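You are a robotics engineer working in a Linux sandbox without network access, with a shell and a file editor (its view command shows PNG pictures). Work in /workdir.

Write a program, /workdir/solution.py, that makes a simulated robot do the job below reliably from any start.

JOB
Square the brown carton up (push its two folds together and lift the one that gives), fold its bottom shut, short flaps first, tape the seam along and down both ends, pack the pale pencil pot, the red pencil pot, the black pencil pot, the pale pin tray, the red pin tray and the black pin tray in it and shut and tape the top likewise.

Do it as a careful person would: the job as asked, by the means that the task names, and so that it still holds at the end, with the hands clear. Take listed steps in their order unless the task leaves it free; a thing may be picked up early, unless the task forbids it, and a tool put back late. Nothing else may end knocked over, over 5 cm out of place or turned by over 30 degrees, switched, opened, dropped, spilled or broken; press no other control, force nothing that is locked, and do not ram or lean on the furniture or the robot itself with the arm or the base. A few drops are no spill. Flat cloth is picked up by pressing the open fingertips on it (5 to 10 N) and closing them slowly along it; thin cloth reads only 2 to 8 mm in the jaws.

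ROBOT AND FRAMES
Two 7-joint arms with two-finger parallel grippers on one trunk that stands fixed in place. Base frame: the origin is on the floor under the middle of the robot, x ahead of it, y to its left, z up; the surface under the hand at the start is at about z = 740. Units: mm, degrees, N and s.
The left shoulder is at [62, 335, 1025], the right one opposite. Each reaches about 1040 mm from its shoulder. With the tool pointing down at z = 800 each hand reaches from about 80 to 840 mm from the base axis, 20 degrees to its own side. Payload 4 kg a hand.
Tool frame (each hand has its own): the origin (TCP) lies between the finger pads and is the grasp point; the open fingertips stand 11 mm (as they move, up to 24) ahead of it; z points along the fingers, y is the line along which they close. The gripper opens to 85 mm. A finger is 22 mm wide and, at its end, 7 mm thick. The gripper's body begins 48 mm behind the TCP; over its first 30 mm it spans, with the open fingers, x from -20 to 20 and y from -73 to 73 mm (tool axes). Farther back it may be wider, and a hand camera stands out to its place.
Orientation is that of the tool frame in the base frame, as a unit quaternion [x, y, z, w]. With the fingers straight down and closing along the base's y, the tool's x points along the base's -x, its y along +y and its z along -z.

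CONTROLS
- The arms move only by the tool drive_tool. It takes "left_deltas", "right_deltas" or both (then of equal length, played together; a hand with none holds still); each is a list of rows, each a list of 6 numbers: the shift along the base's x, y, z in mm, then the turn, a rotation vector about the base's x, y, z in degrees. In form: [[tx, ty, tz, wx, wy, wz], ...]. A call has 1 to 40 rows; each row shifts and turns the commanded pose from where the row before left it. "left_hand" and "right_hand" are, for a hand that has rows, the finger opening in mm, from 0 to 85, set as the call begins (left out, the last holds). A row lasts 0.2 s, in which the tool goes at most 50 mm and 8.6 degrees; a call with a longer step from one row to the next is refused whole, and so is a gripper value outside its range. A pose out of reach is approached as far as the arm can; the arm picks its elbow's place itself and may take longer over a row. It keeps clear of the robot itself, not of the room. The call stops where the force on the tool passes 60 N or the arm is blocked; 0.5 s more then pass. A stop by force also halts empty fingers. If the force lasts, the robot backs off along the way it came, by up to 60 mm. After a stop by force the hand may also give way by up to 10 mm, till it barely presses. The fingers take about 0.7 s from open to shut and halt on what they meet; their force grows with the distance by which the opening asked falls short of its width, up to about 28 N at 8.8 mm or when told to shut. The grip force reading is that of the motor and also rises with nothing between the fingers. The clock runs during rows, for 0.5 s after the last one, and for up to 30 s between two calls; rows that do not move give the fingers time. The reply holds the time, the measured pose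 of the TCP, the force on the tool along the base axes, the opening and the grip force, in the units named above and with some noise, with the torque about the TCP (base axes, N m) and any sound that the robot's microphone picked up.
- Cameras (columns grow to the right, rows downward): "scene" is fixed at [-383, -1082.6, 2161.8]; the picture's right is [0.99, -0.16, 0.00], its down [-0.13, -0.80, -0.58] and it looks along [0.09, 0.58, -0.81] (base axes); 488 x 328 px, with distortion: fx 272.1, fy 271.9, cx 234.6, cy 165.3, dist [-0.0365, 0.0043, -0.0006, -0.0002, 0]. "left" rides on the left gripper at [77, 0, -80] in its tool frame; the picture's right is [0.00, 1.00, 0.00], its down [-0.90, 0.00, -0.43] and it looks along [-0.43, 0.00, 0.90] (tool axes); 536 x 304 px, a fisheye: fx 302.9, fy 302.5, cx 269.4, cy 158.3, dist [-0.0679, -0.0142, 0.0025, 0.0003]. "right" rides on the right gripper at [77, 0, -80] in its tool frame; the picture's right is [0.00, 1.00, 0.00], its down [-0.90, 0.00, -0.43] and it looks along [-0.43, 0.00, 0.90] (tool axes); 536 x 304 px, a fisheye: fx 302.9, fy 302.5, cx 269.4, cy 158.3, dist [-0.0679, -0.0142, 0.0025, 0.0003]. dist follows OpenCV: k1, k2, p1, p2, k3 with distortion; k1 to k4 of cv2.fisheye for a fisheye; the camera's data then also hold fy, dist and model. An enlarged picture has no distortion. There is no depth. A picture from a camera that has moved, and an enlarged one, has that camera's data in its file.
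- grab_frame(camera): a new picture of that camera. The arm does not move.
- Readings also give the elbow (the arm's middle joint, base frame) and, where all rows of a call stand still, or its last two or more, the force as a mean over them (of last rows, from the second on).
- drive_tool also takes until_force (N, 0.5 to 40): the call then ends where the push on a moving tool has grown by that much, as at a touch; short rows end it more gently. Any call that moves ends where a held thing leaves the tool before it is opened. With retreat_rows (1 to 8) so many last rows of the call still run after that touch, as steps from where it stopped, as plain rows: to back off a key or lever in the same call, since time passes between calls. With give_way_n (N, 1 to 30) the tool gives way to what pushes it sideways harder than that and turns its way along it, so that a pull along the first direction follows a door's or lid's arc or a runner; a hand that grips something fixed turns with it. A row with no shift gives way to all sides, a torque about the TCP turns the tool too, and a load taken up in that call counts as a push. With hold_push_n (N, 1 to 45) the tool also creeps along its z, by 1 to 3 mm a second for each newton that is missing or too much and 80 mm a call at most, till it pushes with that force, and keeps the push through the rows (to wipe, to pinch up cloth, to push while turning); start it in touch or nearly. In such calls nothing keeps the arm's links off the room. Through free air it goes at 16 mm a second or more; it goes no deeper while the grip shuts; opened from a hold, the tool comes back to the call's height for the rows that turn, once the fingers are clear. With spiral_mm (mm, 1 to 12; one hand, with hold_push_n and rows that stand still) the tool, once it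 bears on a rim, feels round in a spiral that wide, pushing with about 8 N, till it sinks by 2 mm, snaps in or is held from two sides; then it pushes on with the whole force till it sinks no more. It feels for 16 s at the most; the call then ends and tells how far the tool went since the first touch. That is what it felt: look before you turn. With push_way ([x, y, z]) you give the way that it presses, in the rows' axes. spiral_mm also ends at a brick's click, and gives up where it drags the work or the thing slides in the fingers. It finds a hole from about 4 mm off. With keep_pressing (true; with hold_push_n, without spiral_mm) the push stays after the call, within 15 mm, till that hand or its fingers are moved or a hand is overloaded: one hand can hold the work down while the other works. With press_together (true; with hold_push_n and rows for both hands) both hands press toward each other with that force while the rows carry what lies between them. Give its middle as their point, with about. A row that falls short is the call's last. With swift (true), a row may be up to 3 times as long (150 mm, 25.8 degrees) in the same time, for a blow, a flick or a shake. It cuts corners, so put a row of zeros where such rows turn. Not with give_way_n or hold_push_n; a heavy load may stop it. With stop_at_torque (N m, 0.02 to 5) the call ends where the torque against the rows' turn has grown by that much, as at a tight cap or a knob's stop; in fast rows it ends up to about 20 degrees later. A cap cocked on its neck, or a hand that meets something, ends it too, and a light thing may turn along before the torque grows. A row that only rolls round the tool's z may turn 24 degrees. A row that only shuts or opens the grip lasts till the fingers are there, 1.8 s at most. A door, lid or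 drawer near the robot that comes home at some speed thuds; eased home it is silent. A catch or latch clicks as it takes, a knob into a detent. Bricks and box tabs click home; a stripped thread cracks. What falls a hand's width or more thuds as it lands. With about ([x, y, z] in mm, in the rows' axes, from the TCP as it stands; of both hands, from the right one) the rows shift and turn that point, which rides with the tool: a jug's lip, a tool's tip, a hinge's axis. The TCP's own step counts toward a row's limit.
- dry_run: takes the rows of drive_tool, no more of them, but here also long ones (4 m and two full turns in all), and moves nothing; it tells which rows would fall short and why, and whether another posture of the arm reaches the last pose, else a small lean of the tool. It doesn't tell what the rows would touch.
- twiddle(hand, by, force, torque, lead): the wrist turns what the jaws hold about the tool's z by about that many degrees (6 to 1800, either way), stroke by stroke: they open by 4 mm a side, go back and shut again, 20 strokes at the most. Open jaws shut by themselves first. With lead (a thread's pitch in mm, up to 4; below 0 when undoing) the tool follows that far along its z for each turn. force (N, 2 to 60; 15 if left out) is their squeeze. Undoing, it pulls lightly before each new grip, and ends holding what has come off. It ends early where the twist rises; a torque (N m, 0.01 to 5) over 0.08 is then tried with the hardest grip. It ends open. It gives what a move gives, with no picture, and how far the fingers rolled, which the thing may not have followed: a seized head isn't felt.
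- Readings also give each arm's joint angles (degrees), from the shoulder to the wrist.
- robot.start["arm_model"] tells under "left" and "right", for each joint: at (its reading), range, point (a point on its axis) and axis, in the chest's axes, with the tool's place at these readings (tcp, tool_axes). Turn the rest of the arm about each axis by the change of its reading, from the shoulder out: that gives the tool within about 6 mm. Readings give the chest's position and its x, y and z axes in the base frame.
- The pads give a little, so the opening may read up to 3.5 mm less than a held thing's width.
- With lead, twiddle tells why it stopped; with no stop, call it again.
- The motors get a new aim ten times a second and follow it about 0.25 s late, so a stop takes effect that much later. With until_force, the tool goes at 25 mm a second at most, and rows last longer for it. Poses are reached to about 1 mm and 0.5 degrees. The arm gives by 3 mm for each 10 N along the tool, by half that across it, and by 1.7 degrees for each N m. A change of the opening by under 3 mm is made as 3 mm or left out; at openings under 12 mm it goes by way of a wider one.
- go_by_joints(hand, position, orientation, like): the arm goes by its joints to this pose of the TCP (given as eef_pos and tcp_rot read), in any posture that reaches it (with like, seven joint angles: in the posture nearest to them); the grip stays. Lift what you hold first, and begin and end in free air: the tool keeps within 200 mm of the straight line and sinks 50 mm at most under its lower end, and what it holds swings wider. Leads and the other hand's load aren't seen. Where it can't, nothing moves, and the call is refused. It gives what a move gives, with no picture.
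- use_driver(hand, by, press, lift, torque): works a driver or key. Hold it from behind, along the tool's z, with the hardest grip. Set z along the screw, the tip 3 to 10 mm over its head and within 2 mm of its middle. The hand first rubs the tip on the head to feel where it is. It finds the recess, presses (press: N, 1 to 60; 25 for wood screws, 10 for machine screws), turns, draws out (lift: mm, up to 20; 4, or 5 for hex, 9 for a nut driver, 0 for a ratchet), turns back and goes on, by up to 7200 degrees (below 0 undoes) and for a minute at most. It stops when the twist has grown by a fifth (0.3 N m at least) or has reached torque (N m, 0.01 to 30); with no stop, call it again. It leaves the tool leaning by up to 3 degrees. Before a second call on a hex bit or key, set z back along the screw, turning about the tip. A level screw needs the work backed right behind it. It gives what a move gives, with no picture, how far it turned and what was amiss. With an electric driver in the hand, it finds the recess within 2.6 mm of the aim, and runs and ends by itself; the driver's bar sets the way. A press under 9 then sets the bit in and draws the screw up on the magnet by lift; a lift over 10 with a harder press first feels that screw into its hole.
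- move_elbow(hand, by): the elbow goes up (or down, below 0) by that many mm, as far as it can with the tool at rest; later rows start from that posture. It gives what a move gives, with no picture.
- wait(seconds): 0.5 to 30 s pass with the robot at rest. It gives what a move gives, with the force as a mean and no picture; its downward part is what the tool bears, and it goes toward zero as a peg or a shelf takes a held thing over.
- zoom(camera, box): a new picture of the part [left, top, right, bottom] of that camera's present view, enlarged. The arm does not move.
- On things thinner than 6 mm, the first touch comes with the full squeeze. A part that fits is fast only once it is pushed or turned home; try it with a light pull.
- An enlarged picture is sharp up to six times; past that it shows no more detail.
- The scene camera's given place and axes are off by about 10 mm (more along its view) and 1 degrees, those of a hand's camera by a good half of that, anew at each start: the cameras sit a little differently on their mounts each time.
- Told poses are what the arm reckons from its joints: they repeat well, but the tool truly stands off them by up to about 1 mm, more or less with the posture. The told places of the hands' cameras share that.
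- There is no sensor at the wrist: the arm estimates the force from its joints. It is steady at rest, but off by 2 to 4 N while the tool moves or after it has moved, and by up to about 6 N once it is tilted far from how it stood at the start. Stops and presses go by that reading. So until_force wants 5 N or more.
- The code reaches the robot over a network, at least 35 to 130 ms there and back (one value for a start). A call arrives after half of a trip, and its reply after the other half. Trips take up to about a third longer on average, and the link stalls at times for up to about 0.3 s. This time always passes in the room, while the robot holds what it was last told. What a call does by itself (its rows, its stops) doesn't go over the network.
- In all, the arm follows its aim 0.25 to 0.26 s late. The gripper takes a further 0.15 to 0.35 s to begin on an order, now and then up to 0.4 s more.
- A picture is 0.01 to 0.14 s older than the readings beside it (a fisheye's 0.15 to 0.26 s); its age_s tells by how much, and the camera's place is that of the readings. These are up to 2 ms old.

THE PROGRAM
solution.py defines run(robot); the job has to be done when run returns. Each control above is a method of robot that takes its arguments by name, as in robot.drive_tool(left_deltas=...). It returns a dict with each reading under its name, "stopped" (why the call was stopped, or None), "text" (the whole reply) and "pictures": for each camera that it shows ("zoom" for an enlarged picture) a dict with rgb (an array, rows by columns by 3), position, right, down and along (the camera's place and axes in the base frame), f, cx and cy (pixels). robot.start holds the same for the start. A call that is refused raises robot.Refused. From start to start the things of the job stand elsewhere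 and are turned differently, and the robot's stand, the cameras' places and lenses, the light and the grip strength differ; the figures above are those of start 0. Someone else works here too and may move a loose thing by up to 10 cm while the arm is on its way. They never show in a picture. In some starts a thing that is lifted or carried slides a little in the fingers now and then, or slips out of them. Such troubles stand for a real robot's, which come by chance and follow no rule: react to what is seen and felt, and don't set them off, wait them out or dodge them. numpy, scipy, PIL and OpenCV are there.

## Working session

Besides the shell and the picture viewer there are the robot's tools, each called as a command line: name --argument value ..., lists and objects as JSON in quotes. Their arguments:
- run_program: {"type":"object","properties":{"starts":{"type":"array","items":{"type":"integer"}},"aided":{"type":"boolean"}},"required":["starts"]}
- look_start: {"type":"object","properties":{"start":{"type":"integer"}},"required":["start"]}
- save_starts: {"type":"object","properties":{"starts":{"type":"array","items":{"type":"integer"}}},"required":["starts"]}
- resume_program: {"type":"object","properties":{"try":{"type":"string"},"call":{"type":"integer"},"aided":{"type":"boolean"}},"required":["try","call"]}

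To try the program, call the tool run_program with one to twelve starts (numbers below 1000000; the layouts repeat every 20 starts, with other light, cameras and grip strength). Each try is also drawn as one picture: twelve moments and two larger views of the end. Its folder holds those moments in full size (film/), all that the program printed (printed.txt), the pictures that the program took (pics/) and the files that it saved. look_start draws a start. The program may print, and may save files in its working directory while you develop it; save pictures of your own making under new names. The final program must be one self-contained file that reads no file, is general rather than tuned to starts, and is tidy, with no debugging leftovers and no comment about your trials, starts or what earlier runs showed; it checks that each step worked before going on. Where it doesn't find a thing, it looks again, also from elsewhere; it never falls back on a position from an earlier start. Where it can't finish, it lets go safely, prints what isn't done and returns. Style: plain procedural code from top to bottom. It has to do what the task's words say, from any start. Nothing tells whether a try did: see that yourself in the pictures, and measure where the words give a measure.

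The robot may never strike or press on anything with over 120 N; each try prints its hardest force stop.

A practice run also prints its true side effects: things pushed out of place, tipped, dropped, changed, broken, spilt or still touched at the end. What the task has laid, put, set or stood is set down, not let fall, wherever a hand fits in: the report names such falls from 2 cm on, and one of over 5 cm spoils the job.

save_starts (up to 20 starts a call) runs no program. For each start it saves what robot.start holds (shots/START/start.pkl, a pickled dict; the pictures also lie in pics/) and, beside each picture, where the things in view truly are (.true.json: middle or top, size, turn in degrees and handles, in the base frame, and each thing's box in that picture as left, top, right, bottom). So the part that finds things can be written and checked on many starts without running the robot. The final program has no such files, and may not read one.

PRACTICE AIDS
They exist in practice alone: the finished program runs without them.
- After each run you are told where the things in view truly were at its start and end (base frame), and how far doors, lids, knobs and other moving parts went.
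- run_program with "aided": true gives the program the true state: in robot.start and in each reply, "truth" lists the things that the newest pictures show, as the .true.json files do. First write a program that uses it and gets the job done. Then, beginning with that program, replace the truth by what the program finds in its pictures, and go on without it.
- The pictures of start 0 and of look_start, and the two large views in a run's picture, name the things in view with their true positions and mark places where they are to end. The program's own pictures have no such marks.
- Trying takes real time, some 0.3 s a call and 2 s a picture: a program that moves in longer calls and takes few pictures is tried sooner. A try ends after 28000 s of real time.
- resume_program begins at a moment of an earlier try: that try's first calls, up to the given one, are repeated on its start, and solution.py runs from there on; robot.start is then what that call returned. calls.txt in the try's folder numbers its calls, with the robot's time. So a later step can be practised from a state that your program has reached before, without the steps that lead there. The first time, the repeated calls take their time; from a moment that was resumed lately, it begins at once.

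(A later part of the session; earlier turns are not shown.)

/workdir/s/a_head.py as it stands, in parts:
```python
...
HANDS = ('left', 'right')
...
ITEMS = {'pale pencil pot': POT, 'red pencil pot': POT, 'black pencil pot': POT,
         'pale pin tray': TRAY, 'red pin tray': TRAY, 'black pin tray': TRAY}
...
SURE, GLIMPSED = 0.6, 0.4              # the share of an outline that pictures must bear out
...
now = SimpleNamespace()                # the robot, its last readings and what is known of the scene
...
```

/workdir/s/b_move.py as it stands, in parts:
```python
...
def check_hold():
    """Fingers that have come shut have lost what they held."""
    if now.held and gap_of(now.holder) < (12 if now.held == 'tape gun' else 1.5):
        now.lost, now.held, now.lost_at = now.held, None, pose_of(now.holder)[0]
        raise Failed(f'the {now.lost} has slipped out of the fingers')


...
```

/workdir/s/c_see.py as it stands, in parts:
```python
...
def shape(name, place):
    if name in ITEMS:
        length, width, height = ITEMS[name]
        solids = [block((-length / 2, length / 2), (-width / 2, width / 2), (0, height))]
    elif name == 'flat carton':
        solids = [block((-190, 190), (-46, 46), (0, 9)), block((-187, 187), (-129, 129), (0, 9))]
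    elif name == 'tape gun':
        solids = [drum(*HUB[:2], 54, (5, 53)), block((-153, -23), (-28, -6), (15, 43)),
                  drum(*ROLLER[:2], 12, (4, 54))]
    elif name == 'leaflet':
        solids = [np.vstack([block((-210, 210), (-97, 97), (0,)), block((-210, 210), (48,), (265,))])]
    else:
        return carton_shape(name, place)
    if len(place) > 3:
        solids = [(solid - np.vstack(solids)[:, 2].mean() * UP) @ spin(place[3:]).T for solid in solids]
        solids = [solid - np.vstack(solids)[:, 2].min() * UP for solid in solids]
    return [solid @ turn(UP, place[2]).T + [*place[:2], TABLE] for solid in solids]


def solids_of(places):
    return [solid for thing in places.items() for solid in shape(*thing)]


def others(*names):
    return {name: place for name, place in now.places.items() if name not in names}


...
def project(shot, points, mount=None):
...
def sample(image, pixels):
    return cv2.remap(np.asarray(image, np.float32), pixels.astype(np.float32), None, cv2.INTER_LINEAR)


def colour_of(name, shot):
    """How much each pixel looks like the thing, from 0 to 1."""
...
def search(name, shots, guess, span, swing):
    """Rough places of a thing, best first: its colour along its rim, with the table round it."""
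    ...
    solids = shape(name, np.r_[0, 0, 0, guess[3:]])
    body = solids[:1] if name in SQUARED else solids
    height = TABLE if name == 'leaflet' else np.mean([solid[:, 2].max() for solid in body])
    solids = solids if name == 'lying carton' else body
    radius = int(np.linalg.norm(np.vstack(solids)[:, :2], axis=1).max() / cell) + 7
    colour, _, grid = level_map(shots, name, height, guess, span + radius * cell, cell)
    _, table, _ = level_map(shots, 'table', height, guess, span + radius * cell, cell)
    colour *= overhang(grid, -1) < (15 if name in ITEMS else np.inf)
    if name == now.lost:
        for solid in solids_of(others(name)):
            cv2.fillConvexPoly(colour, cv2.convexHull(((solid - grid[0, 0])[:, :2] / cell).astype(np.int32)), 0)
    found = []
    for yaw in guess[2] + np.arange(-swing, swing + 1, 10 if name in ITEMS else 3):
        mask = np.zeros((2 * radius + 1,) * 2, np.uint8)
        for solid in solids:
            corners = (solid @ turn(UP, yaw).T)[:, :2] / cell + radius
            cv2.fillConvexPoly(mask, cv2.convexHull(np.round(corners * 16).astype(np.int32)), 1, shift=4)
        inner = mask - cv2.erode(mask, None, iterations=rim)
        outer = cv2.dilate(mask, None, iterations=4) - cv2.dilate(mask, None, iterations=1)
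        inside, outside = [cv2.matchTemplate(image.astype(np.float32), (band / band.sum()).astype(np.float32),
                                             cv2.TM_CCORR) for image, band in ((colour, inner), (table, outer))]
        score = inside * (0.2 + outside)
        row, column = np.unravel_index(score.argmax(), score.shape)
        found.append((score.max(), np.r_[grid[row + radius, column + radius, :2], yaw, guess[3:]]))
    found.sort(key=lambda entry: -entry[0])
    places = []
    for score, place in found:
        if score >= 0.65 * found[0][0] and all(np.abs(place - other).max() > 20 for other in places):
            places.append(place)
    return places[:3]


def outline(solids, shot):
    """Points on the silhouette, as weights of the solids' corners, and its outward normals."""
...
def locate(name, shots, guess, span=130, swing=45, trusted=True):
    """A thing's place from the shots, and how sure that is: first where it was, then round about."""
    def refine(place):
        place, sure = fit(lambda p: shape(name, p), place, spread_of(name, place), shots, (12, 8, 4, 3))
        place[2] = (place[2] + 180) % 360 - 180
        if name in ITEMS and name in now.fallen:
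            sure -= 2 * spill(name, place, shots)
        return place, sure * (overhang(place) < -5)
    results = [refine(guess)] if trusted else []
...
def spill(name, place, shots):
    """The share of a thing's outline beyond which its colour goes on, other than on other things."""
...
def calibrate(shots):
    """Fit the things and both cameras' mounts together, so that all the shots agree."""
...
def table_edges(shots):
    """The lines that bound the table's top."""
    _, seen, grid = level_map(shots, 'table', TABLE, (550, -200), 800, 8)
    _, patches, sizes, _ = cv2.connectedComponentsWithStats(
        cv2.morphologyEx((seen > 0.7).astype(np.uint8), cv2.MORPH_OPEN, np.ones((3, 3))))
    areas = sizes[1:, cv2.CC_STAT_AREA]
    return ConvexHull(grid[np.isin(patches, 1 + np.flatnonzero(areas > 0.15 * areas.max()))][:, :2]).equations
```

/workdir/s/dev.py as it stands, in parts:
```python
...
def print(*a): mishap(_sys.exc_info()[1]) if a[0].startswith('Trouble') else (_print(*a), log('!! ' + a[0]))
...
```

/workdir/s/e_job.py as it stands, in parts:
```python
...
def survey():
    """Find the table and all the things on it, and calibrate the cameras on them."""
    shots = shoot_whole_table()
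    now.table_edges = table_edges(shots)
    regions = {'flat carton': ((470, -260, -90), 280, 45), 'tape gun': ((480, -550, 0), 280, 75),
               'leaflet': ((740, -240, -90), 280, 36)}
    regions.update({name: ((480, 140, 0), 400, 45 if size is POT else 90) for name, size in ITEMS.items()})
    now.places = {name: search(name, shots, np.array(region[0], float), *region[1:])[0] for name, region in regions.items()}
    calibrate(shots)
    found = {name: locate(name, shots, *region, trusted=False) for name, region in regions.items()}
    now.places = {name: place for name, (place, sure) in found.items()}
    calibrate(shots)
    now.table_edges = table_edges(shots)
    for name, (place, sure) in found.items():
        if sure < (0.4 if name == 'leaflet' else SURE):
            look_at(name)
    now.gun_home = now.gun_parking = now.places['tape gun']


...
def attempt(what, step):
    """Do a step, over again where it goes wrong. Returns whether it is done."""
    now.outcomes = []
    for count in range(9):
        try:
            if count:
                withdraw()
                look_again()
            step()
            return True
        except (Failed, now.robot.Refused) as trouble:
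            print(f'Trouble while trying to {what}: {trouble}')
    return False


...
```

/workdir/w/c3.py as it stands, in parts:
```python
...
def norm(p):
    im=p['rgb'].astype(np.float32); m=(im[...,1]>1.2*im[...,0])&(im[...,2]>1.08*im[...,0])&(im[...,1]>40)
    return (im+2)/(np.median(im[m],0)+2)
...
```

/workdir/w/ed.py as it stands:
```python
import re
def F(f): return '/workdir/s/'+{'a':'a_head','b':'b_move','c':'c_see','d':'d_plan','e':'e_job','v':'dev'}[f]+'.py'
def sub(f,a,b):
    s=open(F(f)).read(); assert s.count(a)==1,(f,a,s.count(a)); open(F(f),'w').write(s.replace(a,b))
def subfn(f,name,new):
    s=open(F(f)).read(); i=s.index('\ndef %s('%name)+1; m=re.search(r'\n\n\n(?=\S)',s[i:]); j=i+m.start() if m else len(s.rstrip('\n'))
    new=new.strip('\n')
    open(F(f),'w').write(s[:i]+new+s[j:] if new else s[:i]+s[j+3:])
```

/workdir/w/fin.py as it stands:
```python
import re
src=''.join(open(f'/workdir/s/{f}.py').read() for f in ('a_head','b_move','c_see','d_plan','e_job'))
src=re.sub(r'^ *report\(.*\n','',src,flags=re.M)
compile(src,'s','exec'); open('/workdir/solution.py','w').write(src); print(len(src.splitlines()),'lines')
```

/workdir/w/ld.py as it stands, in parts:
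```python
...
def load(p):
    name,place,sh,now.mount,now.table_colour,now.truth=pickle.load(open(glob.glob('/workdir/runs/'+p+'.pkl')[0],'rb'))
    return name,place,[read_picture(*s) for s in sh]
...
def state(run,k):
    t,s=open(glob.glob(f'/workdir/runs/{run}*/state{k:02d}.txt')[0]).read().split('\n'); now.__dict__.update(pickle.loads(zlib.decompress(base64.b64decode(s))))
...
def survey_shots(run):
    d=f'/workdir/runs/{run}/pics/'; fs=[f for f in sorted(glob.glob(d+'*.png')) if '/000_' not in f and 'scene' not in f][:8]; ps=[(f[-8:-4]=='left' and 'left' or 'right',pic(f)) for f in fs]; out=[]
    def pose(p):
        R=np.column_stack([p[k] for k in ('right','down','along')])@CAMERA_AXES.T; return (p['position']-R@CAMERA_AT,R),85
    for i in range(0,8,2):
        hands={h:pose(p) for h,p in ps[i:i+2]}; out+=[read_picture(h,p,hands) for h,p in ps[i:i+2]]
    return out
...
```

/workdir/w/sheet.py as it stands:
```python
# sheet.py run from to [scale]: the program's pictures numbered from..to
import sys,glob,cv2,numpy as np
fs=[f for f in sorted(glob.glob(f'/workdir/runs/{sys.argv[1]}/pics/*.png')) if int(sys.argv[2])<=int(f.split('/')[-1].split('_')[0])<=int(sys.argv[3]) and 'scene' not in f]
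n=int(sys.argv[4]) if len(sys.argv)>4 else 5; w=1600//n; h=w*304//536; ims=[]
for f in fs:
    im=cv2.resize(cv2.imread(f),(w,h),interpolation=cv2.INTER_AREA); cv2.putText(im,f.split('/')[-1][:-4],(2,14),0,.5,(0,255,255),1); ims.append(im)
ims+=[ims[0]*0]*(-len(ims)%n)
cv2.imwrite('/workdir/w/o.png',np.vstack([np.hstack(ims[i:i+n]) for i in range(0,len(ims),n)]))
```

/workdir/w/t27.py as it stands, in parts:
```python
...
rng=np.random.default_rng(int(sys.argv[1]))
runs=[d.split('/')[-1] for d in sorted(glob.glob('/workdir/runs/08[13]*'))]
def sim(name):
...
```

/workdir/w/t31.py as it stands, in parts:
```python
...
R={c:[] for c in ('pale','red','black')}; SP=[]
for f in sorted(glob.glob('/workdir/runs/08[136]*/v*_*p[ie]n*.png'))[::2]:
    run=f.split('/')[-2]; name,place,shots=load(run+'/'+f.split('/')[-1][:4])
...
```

View /workdir/w/o.png

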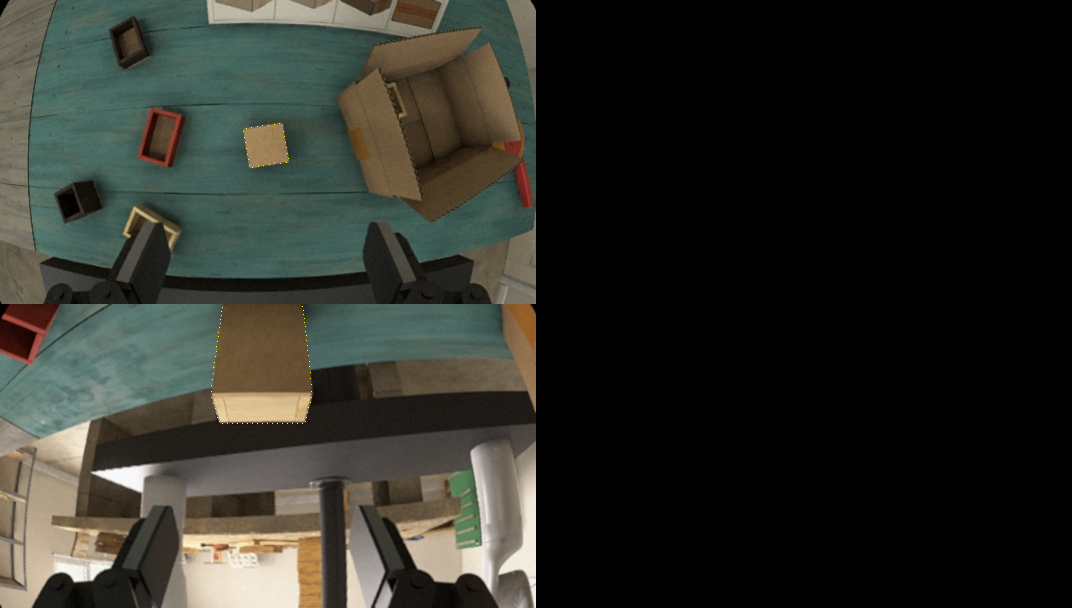

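```bash
cd /workdir/w; python3 - <<'E'
from ed import *
subfn('c','spill','''
def off_colour(name, place, shots):
    """How ill a pot's or tray's colour fits its outline: it goes on beyond it where nothing else stands, or another
    colour runs along it. The latter is no fault in a thing that has fallen, which may show its bare bottom."""
    solids, beyond, along = shape(name, place), [], dict.fromkeys(('pale', 'red', 'black'), 0)
    for shot in shots:
        weights, normals = outline(solids, shot)
        pixels, free = project(shot, weights @ np.vstack(solids))[None], shot.clear.copy()
        for solid in solids_of(others(name)):
            cv2.fillConvexPoly(free, cv2.convexHull(project(shot, solid).astype(np.int32)), 0)
        beyond += list(sample(colour_of(name, shot) * free, pixels + 4 * normals)[0])
        for colour in along:
            along[colour] += sample(colour_of(colour, shot) * shot.clear, pixels - 2 * normals).sum()
    return 2 * np.mean(beyond) + (name not in now.fallen and along[name.split()[0]] < 0.6 * max(along.values()))
''')
sub('c',"""        if name in ITEMS and name in now.fallen:
            sure -= 2 * spill(name, place, shots)
""","""        if name in ITEMS:
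            sure -= off_colour(name, place, shots)
""")
sub('c',"""    if name == now.lost:
        for solid in solids_of""","""    if name in ITEMS or name == now.lost:
        for solid in solids_of""")
sub('c',"""        row, column = np.unravel_index(score.argmax(), score.shape)
        found.append((score.max(), np.r_[grid[row + radius, column + radius, :2], yaw, guess[3:]]))
    found.sort(key=lambda entry: -entry[0])
    places = []
    for score, place in found:
        if score >= 0.65 * found[0][0] and all(np.abs(place - other).max() > 20 for other in places):
            places.append(place)
    return places[:3]
""","""        for _ in range(2 if name in ITEMS else 1):
            _, peak, _, (column, row) = cv2.minMaxLoc(score)
            found.append((peak, np.r_[grid[row + radius, column + radius, :2], yaw, guess[3:]]))
            cv2.circle(score, (column, row), int(60 / cell), 0, -1)
    found.sort(key=lambda entry: -entry[0])
    places = []
    for score, place in found:
        if score >= 0.5 * found[0][0] and all(np.abs(place - other).max() > 20 for other in places):
            places.append(place)
    return places[:3] + [place for place in places[3:] if np.linalg.norm((place - places[0])[:2]) > 50][:1]
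""")
sub('e',"""    now.places = {name: search(name, shots, np.array(region[0], float), *region[1:])[0] for name, region in regions.items()}
    calibrate(shots)
    found = {name: locate(name, shots, *region, trusted=False) for name, region in regions.items()}
    now.places = {name: place for name, (place, sure) in found.items()}
    calibrate(shots)
    now.table_edges = table_edges(shots)
    for name, (place, sure) in found.items():
        if sure < (0.4 if name == 'leaflet' else SURE):
""","""    now.places, sure = {}, {}
    for name, (guess, span, swing) in regions.items():
        now.places[name] = search(name, shots, np.array(guess, float), span, swing)[0]
    calibrate(shots)
    now.places = {}
    for name, region in regions.items():
        now.places[name], sure[name] = locate(name, shots, *region, trusted=False)
    calibrate(shots)
    now.table_edges = table_edges(shots)
    for name in regions:
        if sure[name] < (0.4 if name == 'leaflet' else SURE):
""")
E
cat > t29.py <<'E'
import ld
from ld import *
import re
def no(name): print('   LOOK AT',name)
ld.look_at=no; old=ld.locate; S={}
def loc(name,*a,**k):
    r=old(name,*a,**k); S[name]=r[1]; return r
ld.locate=loc
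T={}
for k in range(20):
    for f in glob.glob(f'/workdir/shots/{k}/**/*.true.json',recursive=True):
        j=json.load(open(f)); j=j if isinstance(j,list) else j.get('things',j)
        for t in j: T.setdefault(k,{})[t['name']]=t
for run in sys.argv[1:]:
    k=int(run.split('start')[1])%20; now.mount={h:np.zeros(6) for h in HANDS}; now.table_colour={}
    shots=survey_shots(run); ld.shoot_whole_table=lambda: shots; t=time.time(); survey()
    print(run,'err %.1f'%max(np.abs(now.places[n][:2]-T[k][n]['centre'][:2]).max() for n in ITEMS),np.array(list(S.values())),'%.0fs'%(time.time()-t),flush=True)
E
cd ../runs; A=$(ls -d 087* 081*); B=$(ls -d 083* 086*); cd ../w; (OMP_NUM_THREADS=1 python3 t29.py $B > t29a.out 2>&1 &); OMP_NUM_THREADS=1 timeout 575 python3 t29.py $A > t29b.out 2>&1; cat t29b.out t29a.out
```

```text
081_start40 err 1.7 [0.89 0.95 0.94 0.96 1.   0.99 0.99 1.   0.98] 19s
081_start41 err 1.5 [0.95 0.9  0.97 0.99 1.   0.99 1.   0.99 0.99] 19s
081_start42 err 1.0 [0.92 0.96 0.98 1.   1.   0.95 1.   1.   1.  ] 19s
081_start44 err 1.6 [0.94 0.93 0.91 0.99 1.   0.99 0.99 1.   0.99] 21s
081_start45 err 2.2 [0.92 0.96 0.94 0.98 1.   0.98 0.99 1.   0.98] 20s
081_start49 err 1.7 [0.91 0.94 0.94 1.   1.   0.99 0.98 1.   0.98] 19s
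081_start50 err 2.6 [0.88 0.97 0.9  1.   1.   0.96 1.   1.   0.95] 22s
081_start52 err 1.7 [0.9  0.96 0.96 0.97 1.   0.97 0.99 0.99 0.97] 19s
081_start53 err 2.4 [0.96 0.96 0.95 1.   1.   0.98 1.   1.   0.99] 19s
081_start55 err 1.4 [0.91 0.95 0.92 0.91 1.   1.   0.99 1.   0.95] 20s
081_start58 err 1.3 [0.93 0.97 0.97 1.   1.   0.98 0.99 1.   0.99] 20s
081_start59 err 2.1 [0.86 0.95 0.93 0.94 1.   0.98 0.99 0.99 0.99] 19s
087_start100 err 1.7 [0.89 0.95 0.94 0.95 1.   1.   0.99 1.   0.98] 18s
087_start101 err 1.7 [0.94 0.9  0.97 1.   1.   0.98 0.99 0.99 0.96] 19s
087_start102 err 1.7 [0.92 0.92 0.98 1.   1.   0.98 1.   1.   0.99] 18s
087_start108 err 2.0 [0.94 0.95 0.95 0.92 1.   0.95 0.99 1.   0.99] 18s
087_start92 err 1.1 [0.89 0.95 0.97 0.94 1.   0.95 0.98 1.   0.97] 18s
087_start93 err 1.3 [0.94 0.95 0.96 0.99 1.   0.96 1.   1.   0.93] 18s
087_start94 err 1.4 [0.9  0.92 0.9  0.97 0.98 0.97 1.   0.99 0.97] 19s
087_start95 err 1.5 [0.92 0.95 0.93 0.94 1.   0.97 1.   1.   0.91] 20s
087_start96 err 0.7 [0.94 0.9  0.96 0.98 1.   0.96 1.   1.   0.97] 19s
087_start97 err 1.1 [0.92 0.96 0.95 1.   1.   1.   1.   1.   0.96] 18s
087_start98 err 2.6 [0.92 0.95 0.97 1.   0.99 0.97 1.   1.   0.98] 19s
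087_start99 err 1.9 [0.86 0.94 0.93 0.93 1.   0.98 0.97 0.99 0.98] 19s
083_start64 err 1.7 [0.94 0.95 0.91 0.97 0.99 0.99 0.99 1.   0.98] 21s
083_start65 err 1.8 [0.89 0.95 0.94 0.99 1.   0.95 1.   1.   1.  ] 20s
083_start66 err 1.7 [0.93 0.91 0.91 0.95 0.98 0.93 0.99 1.   0.99] 19s
083_start67 err 1.0 [0.93 0.97 0.94 0.97 1.   0.98 1.   1.   1.  ] 20s
083_start69 err 3.1 [0.92 0.95 0.94 1.   1.   0.99 0.98 1.   0.94] 18s
083_start70 err 1.4 [0.9  0.96 0.89 1.   1.   0.98 1.   1.   0.96] 21s
083_start72 err 1.7 [0.91 0.95 0.96 0.99 1.   0.94 0.99 1.   0.94] 20s
083_start73 err 1.9 [0.94 0.96 0.95 1.   1.   0.94 1.   1.   0.97] 19s
083_start74 err 1.5 [0.9  0.91 0.84 0.94 0.94 0.92 0.97 0.96 0.89] 20s
083_start76 err 0.5 [0.94 0.96 0.96 0.98 1.   0.96 1.   1.   0.96] 19s
083_start77 err 4.0 [0.93 0.94 0.95 1.   1.   0.98 1.   1.   0.99] 19s
083_start78 err 1.7 [0.92 0.97 0.97 1.   1.   0.99 1.   1.   0.99] 19s
086_start80 err 2.7 [0.9  0.94 0.97 0.96 1.   0.99 1.   1.   0.98] 18s
086_start81 err 2.8 [0.94 0.87 0.98 1.   1.   0.99 0.99 0.99 0.95] 19s
086_start82 err 1.0 [0.94 0.96 0.98 1.   0.99 0.99 1.   1.   1.  ] 18s
086_start83 err 1.6 [0.89 0.93 0.96 1.   0.97 0.88 1.   1.   0.95] 18s
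086_start84 err 1.1 [0.92 0.96 0.91 0.97 1.   1.   1.   1.   0.98] 19s
086_start85 err 3.5 [0.9  0.95 0.92 1.   1.   0.98 1.   1.   0.98] 20s
086_start86 err 1.6 [0.92 0.93 0.91 0.99 1.   0.94 1.   1.   1.  ] 19s
086_start87 err 1.3 [0.94 0.96 0.95 0.96 1.   0.98 1.   1.   1.  ] 20s
086_start88 err 2.2 [0.95 0.96 0.94 0.9  1.   0.95 0.98 0.99 0.99] 19s
086_start89 err 2.8 [0.95 0.94 0.94 1.   1.   0.98 0.98 0.99 0.95] 19s
086_start90 err 1.0 [0.84 0.97 0.9  1.   1.   0.98 1.   0.93 0.97] 20s
```

```bash
cd /workdir/w; cat > t32.py <<'E'
from ld import *
n=0;lo=[]
for d in sorted(glob.glob('/workdir/runs/08[13]*')):
    run=d.split('/')[-1]; prev={}
    for f in sorted(glob.glob(d+'/v*_*p[ie]n*.png')):
        name,place,shots=load(run+'/'+f.split('/')[-1][:4]); t=[t for t in now.truth if t['name']==name]
        if len(shots)!=1 or not t or t[0]['tilt']>5: continue
        try: state(run,8+list(ITEMS).index(name))
        except IndexError: continue
        guess=prev.get(name,now.places[name]); prev[name]=place
        if len(guess)>3: continue
        p,s=locate(name,shots,guess,130,90); e=np.linalg.norm(p[:2]-t[0]['centre'][:2]); e0=np.linalg.norm(place[:2]-t[0]['centre'][:2]); moved=np.linalg.norm(guess[:2]-t[0]['centre'][:2]); n+=1
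        if s<.8 or e>4 or moved>15: print(run,f.split('/')[-1][:14],'moved %d err %.0f (was %.0f) sure %.2f'%(moved,e,e0,s),flush=True)
print(n)
E
OMP_NUM_THREADS=1 python3 t32.py; python3 sheet.py 087_start99 262 340 4; sed -n 220,262p ../runs/087_start99/calls.txt | awk '{printf "%s %s %s | ",$1,$2,$4}'
```

```text
081_start42 v046_pale_pin_ moved 59 err 1 (was 1) sure 1.00
081_start42 v055_black_pin moved 284 err 284 (was 1) sure 0.00
081_start44 v041_red_penci moved 407 err 244 (was 2) sure 0.18
081_start44 v046_black_pen moved 283 err 284 (was 1) sure 0.00
081_start45 v041_red_penci moved 317 err 196 (was 1) sure 0.00
081_start45 v055_black_pin moved 271 err 272 (was 1) sure 0.00
081_start49 v044_black_pen moved 359 err 359 (was 1) sure 0.00
081_start49 v055_black_pin moved 366 err 367 (was 2) sure 0.00
081_start50 v044_black_pen moved 411 err 280 (was 1) sure 0.00
081_start50 v049_pale_pin_ moved 326 err 326 (was 0) sure 0.00
081_start50 v054_red_pin_t moved 395 err 396 (was 1) sure 0.00
081_start52 v038_red_penci moved 63 err 2 (was 2) sure 1.00
081_start52 v045_black_pen moved 268 err 205 (was 0) sure 0.58
081_start53 v041_red_penci moved 379 err 380 (was 1) sure 0.00
081_start53 v046_black_pen moved 289 err 289 (was 2) sure 0.00
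081_start53 v057_black_pin moved 296 err 296 (was 1) sure 0.00
081_start55 v056_pale_penc moved 48 err 5 (was 5) sure 1.00
081_start55 v072_red_pin_t moved 262 err 263 (was 0) sure 0.00
083_start64 v037_pale_penc moved 67 err 154 (was 159) sure 0.02
083_start64 v039_pale_penc moved 158 err 51 (was 67) sure 0.02
083_start64 v040_pale_penc moved 66 err 1 (was 1) sure 1.00
083_start64 v043_pale_penc moved 329 err 329 (was 1) sure 0.00
083_start64 v048_red_penci moved 405 err 405 (was 0) sure 0.00
083_start64 v053_black_pen moved 284 err 114 (was 1) sure 0.07
083_start65 v038_pale_penc moved 371 err 372 (was 1) sure 0.00
083_start65 v043_red_penci moved 317 err 230 (was 1) sure -0.71
083_start65 v057_black_pin moved 270 err 271 (was 0) sure 0.00
083_start66 v033_pale_penc moved 357 err 312 (was 1) sure -0.39
083_start66 v037_red_penci moved 81 err 23 (was 23) sure 1.00
083_start66 v039_red_penci moved 33 err 1 (was 1) sure 1.00
083_start66 v042_red_penci moved 373 err 193 (was 2) sure 0.35
083_start66 v056_black_pin moved 331 err 332 (was 1) sure 0.00
083_start67 v034_pale_penc moved 57 err 56 (was 56) sure 1.00
083_start67 v036_pale_penc moved 73 err 1 (was 1) sure 0.98
083_start67 v039_pale_penc moved 415 err 415 (was 1) sure -0.04
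083_start67 v044_red_penci moved 409 err 409 (was 1) sure 0.00
083_start67 v058_black_pin moved 264 err 264 (was 1) sure 0.00
083_start69 v042_pale_penc moved 278 err 279 (was 1) sure 0.00
083_start69 v051_black_pen moved 357 err 357 (was 0) sure 0.00
083_start69 v060_red_pin_t moved 185 err 185 (was 1) sure 0.00
083_start69 v066_black_pin moved 364 err 365 (was 1) sure 0.00
083_start70 v042_red_penci moved 229 err 329 (was 1) sure 0.52
083_start70 v048_black_pen moved 408 err 408 (was 1) sure 0.00
083_start70 v051_black_pen moved 161 err 297 (was 1) sure 0.27
083_start70 v053_black_pen moved 1 err 106 (was 106) sure 0.44
083_start70 v055_black_pen moved 106 err 1 (was 1) sure 1.00
083_start70 v058_black_pen moved 0 err 4 (was 4) sure 0.67
083_start72 v042_black_pen moved 268 err 208 (was 1) sure 0.63
083_start73 v041_red_penci moved 379 err 379 (was 0) sure 0.00
083_start73 v046_black_pen moved 240 err 241 (was 1) sure 0.00
083_start73 v052_red_pin_t moved 250 err 84 (was 173) sure 0.00
083_start73 v053_red_pin_t moved 173 err 60 (was 173) sure 0.07
083_start73 v054_red_pin_t moved 173 err 174 (was 174) sure 0.00
083_start73 v055_red_pin_t moved 173 err 44 (was 143) sure 0.41
083_start73 v056_red_pin_t moved 142 err 1 (was 143) sure 1.00
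083_start73 v058_black_pin moved 434 err 370 (was 365) sure 0.08
083_start73 v059_black_pin moved 364 err 195 (was 335) sure 0.04
083_start73 v060_black_pin moved 334 err 335 (was 333) sure 0.00
083_start73 v064_black_pin moved 334 err 335 (was 335) sure 0.00
083_start77 v065_black_pen moved 353 err 354 (was 1) sure 0.00
083_start77 v074_black_pin moved 145 err 123 (was 124) sure 0.15
083_start77 v075_black_pin moved 123 err 1 (was 1) sure 1.00
378
220 544.4 go_by_joints | 221 554.9 go_by_joints | 222 556.3 drive_tool | 223 556.4 grab_frame | 224 556.5 grab_frame | 225 563.0 drive_tool | 226 565.7 drive_tool | 227 566.9 drive_tool | 228 568.3 drive_tool | 229 569.7 drive_tool | 230 571.6 drive_tool | 231 573.0 drive_tool | 232 574.3 drive_tool | 233 576.6 drive_tool | 234 577.4 drive_tool | 235 578.9 drive_tool | 236 580.7 drive_tool | 237 582.3 drive_tool | 238 584.1 drive_tool | 239 584.8 drive_tool | 240 589.3 go_by_joints | 241 590.5 drive_tool | 242 591.3 drive_tool | 243 596.7 drive_tool | 244 597.5 drive_tool | 245 605.8 go_by_joints | 246 608.0 go_by_joints | 247 609.2 drive_tool | 248 610.2 drive_tool | 249 610.2 grab_frame | 250 610.3 grab_frame | 251 617.9 drive_tool | 252 628.8 go_by_joints | 253 637.2 go_by_joints | 254 638.8 drive_tool | 255 638.9 grab_frame | 256 639.0 grab_frame | 257 640.9 drive_tool | 258 642.5 go_by_joints | 259 644.1 drive_tool | 260 644.2 grab_frame | 261 644.3 grab_frame | 262 650.8 drive_tool | 
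```

View /workdir/w/o.png

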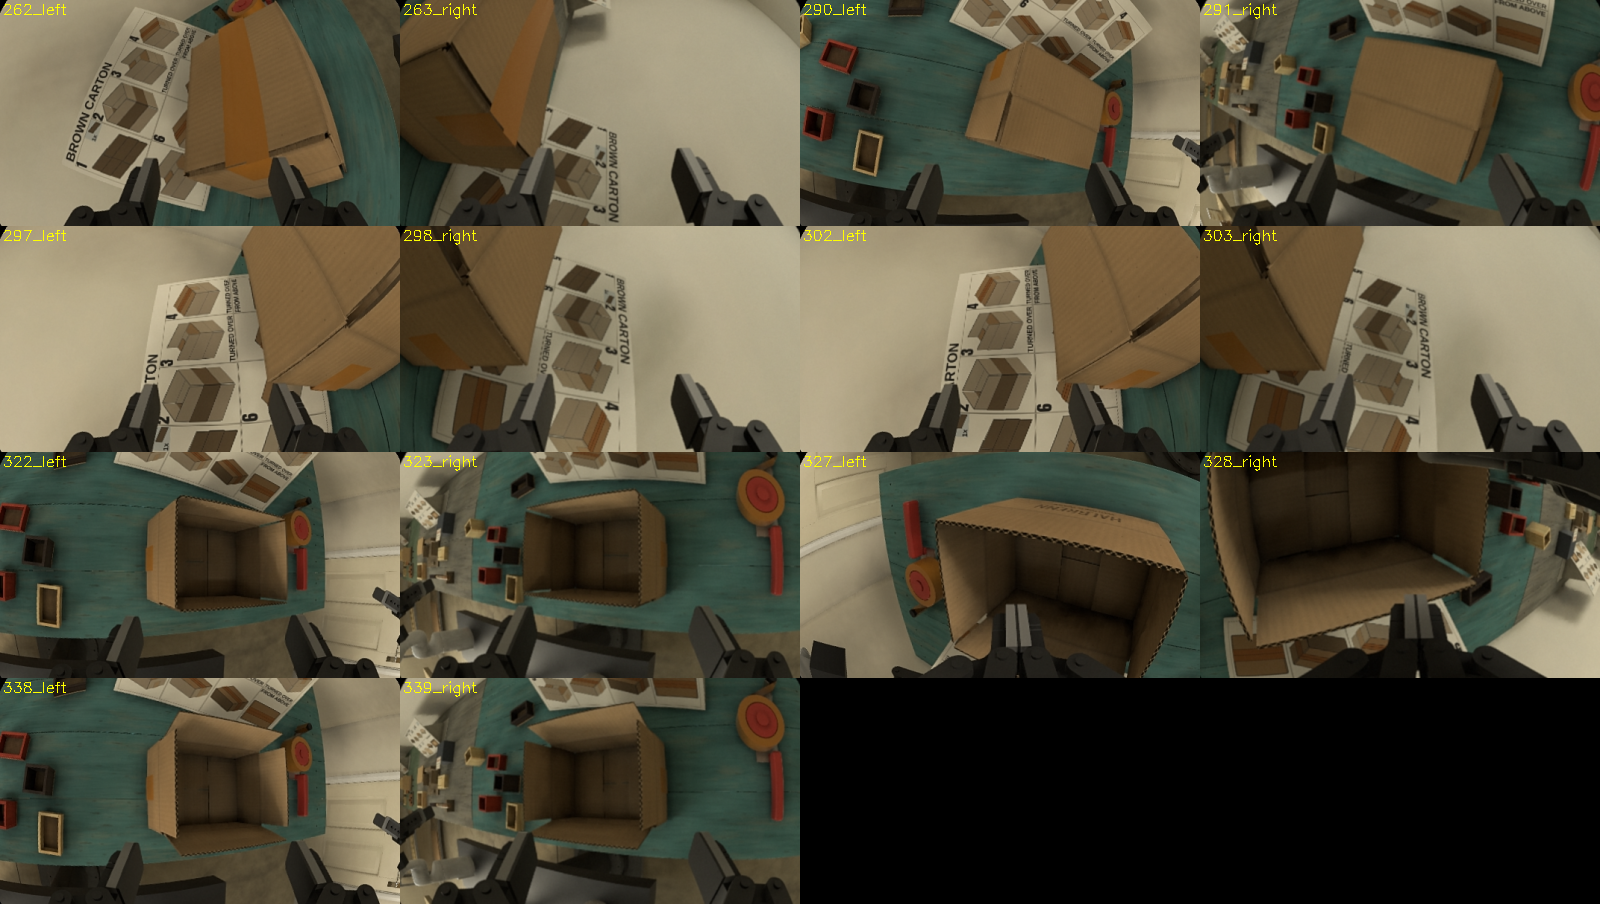

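```bash
cd /workdir; grep -h " carry " runs/08[136]*/log.txt | awk '{print int($3)}' | sort -n | uniq -c | tr '\n' ';'; echo; grep -l "not fast between" runs/*/log.txt | tr '\n' ' '; echo; for r in runs/08[13]*; do echo "$(basename $r): $(grep -o 'the [a-z ]* has slipped' $r/log.txt | sed 's/the //;s/ has slipped//' | tr '\n' ',')"; done | grep ', *$'; cat s/b_move.py | sed -n 95,247p
```

```text
      1 0;      3 6;     10 7;     35 8;     87 9;    199 10;    237 11;    219 12;    111 13;     48 14;      7 15;      2 16;
runs/086_start85/log.txt 
081_start52: tape gun,
083_start69: tape gun,red pin tray,
083_start70: red pencil pot,black pencil pot,
083_start74: tape gun,tape gun,tape gun,tape gun,
083_start77: tape gun,tape gun,tape gun,
083_start78: tape gun,tape gun,
    return forward(hand, np.linspace(first, last, 25))[:2]


def detour(hand, first, last):
    """The cost of going by the joints: how far they turn, and how far the tool swings."""
    return np.abs(last - first).max() / 200 + np.linalg.norm(np.diff(sweep(hand, first, last)[0], axis=0), axis=1).sum() / 500


# ---------------------------------------------------------------- moving

def command(control, **arguments):
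    now.last = getattr(now.robot, control)(**arguments)
    return now.last['stopped']


def pose_of(hand):
    return np.array(now.last[hand + '_eef_pos'], float), Rotation.from_quat(now.last[hand + '_tcp_rot']).as_matrix()


def joints_of(hand):
    return np.array(now.last[hand + '_joint angles'], float)


def gap_of(hand):
    return now.last[hand + '_finger_gap']


def force_on(hand):
    return np.array(now.last[hand + '_force'], float)


def check_hold():
    """Fingers that have come shut have lost what they held."""
    if now.held and gap_of(now.holder) < (12 if now.held == 'tape gun' else 1.5):
        now.lost, now.held, now.lost_at = now.held, None, pose_of(now.holder)[0]
        raise Failed(f'the {now.lost} has slipped out of the fingers')


def rows_to(ways, step, swing):
    """Rows that take the hands through their waypoints together, and the waypoint of each row."""
    rows, legs, at = {hand: [] for hand in ways}, [], dict(now.aim)
    for leg, poses in enumerate(zip(*ways.values())):
        deltas = [np.r_[pose[0] - at[hand][0], turn_between(at[hand][1], pose[1])] for hand, pose in zip(ways, poses)]
        count = int(max(max(np.linalg.norm(d[:3]) / step, np.linalg.norm(d[3:]) / swing) for d in deltas)) + 1
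        for hand, delta in zip(ways, deltas):
            rows[hand] += [(delta / count).tolist()] * count
        legs += [leg] * count
        at = dict(zip(ways, poses))
    return rows, legs


def move(ways, gaps={}, step=45, swing=8, rest=0, give=6, touch=None):
    """Drive the hands through their waypoints; they must end within give mm of the last.
    With touch they stop where they meet that force, and the result tells if they did."""
    rows, legs = rows_to(ways, step, swing)
    options = {hand + '_hand': gap for hand, gap in gaps.items()} | ({'until_force': touch} if touch else {})
    for first in range(0, len(legs) + rest, 40):
        began = now.last['time']
        stopped = command('drive_tool', **options,
                          **{hand + '_deltas': (rows[hand] + [[0] * 6] * rest)[first:first + 40] for hand in ways})
        if stopped:
            now.aim.update({hand: pose_of(hand) for hand in (ways if 'left the tool' in stopped else HANDS)})
        check_hold()
        if stopped and 'left the tool' in stopped:
            leg = legs[min(first + max(0, int((now.last['time'] - began - 1) / 0.2)), len(legs) - 1)]
            return move({hand: way[leg:] for hand, way in ways.items()}, gaps, step, swing, rest, give, touch)
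        if stopped and touch:
            return True
        if stopped:
            raise Failed(stopped)
    missed = []
    for hand, way in ways.items():
        position, rotation = pose_of(hand)
        if np.linalg.norm(position - way[-1][0]) > give or np.linalg.norm(turn_between(rotation, way[-1][1])) > give / 2:
            missed.append(hand)
        now.aim[hand] = (position, rotation) if hand in missed or 'out of reach' in now.last['text'] else way[-1]
    if missed:
        raise OutOfReach(f'the {missed[0]} hand did not get where it should')
    return False


def descend(ways, step=5):
    """Move on to where nothing should be in the way."""
    if move(ways, step=step, rest=1, touch=8):
        raise Failed('something is in the way of the fingers')


def set_fingers(hand, gap):
    move({hand: [now.aim[hand]]}, {hand: gap}, rest=6, give=20)


def raised(hand, pose, height):
    """The pose lifted to the height, and drawn toward the shoulder where the arm would not reach it there."""
    if pose[0][2] >= height:
        return pose
    pose = shifted(pose, UP * (height - pose[0][2]))
    wrist = pose[0] - WRIST * pose[1][:, 2] - SHOULDER[hand]
    level = wrist * [1, 1, 0]
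    return shifted(pose, -unit(level) * max(0, np.linalg.norm(level) - np.sqrt(max(0, REACH ** 2 - wrist[2] ** 2))))


def go_by_joints(hand, pose, posture):
    """Go to the pose in that posture. Returns whether the arm has found a way."""
    try:
        stopped = command('go_by_joints', hand=hand, position=pose[0].tolist(), like=posture.tolist(),
                          orientation=Rotation.from_matrix(pose[1]).as_quat().tolist())
    except now.robot.Refused:
        return False
    now.aim[hand] = pose_of(hand)
    check_hold()
    if stopped:
        raise Failed(stopped)
    return True


def change_posture(hand, pose, postures):
    """Go to the pose in the first posture that there is a way to, if need be by way of open space."""
    if not any(go_by_joints(hand, pose, posture) for posture in postures):
        open_space = np.array([400.0, -400 * SIDE[hand], 1220]), pose[1]
        if go_by_joints(hand, open_space, postures[0]):
            go_by_joints(hand, pose, postures[0])


def travel(paths, gap=None, height=1090, like=None, give=6, slack=0):
    """Take the hands over everything to the start of their paths, in postures that suit the rest,
    and near the posture like, if that is given."""
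    move({hand: [raised(hand, now.aim[hand], height)] for hand in paths}, give=np.inf)
    for hand, path in paths.items():
        path, present = [raised(hand, path[0], height)] + path, joints_of(hand)
        postures, costs = postures_for(hand, path)
        costs += [detour(hand, present, posture) for posture in postures]
        if like is not None:
            costs += np.abs(postures - like).max(1) / 4
        if like is not None or strain(hand, present[None], [now.aim[hand]] + path)[0] > costs.min() + slack:
            change_posture(hand, path[0], [postures[i] for i in costs.argsort()[:5] if costs[i] < costs.min() + 3])
    try:
        move({hand: [raised(hand, path[0], height), path[0]] for hand, path in paths.items()},
             {hand: gap for hand in paths if gap is not None and not (now.held and hand == now.holder)}, rest=1, give=give)
    except OutOfReach:
        if slack < 0:
            raise
        travel(paths, gap, height, like, give, -np.inf)


def other(hand):
    return HANDS[hand == 'left']


def stand_by(hand):
    """Take the hand out of the other's way."""
    pose = np.array([340.0, -700 * SIDE[hand], 1100]), tool_axes(-UP, np.array([1.0, 0, 0]))
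    if np.linalg.norm(now.aim[hand][0] - pose[0]) > 20:
        travel({hand: [pose]})
```

```bash
cd /workdir/w; python3 - <<'E'
from ed import *
sub('e',"        except (Failed, now.robot.Refused) as trouble:","        except Exception as trouble:")
E
python3 lint.py; cd ..; cp -r s s_bak13; python3 w/fin.py
```

```text
undefined set()
unused ['run'] []
long [(236, 126), (1101, 126), (1323, 126), (1790, 126)] 2029
2018 lines
```

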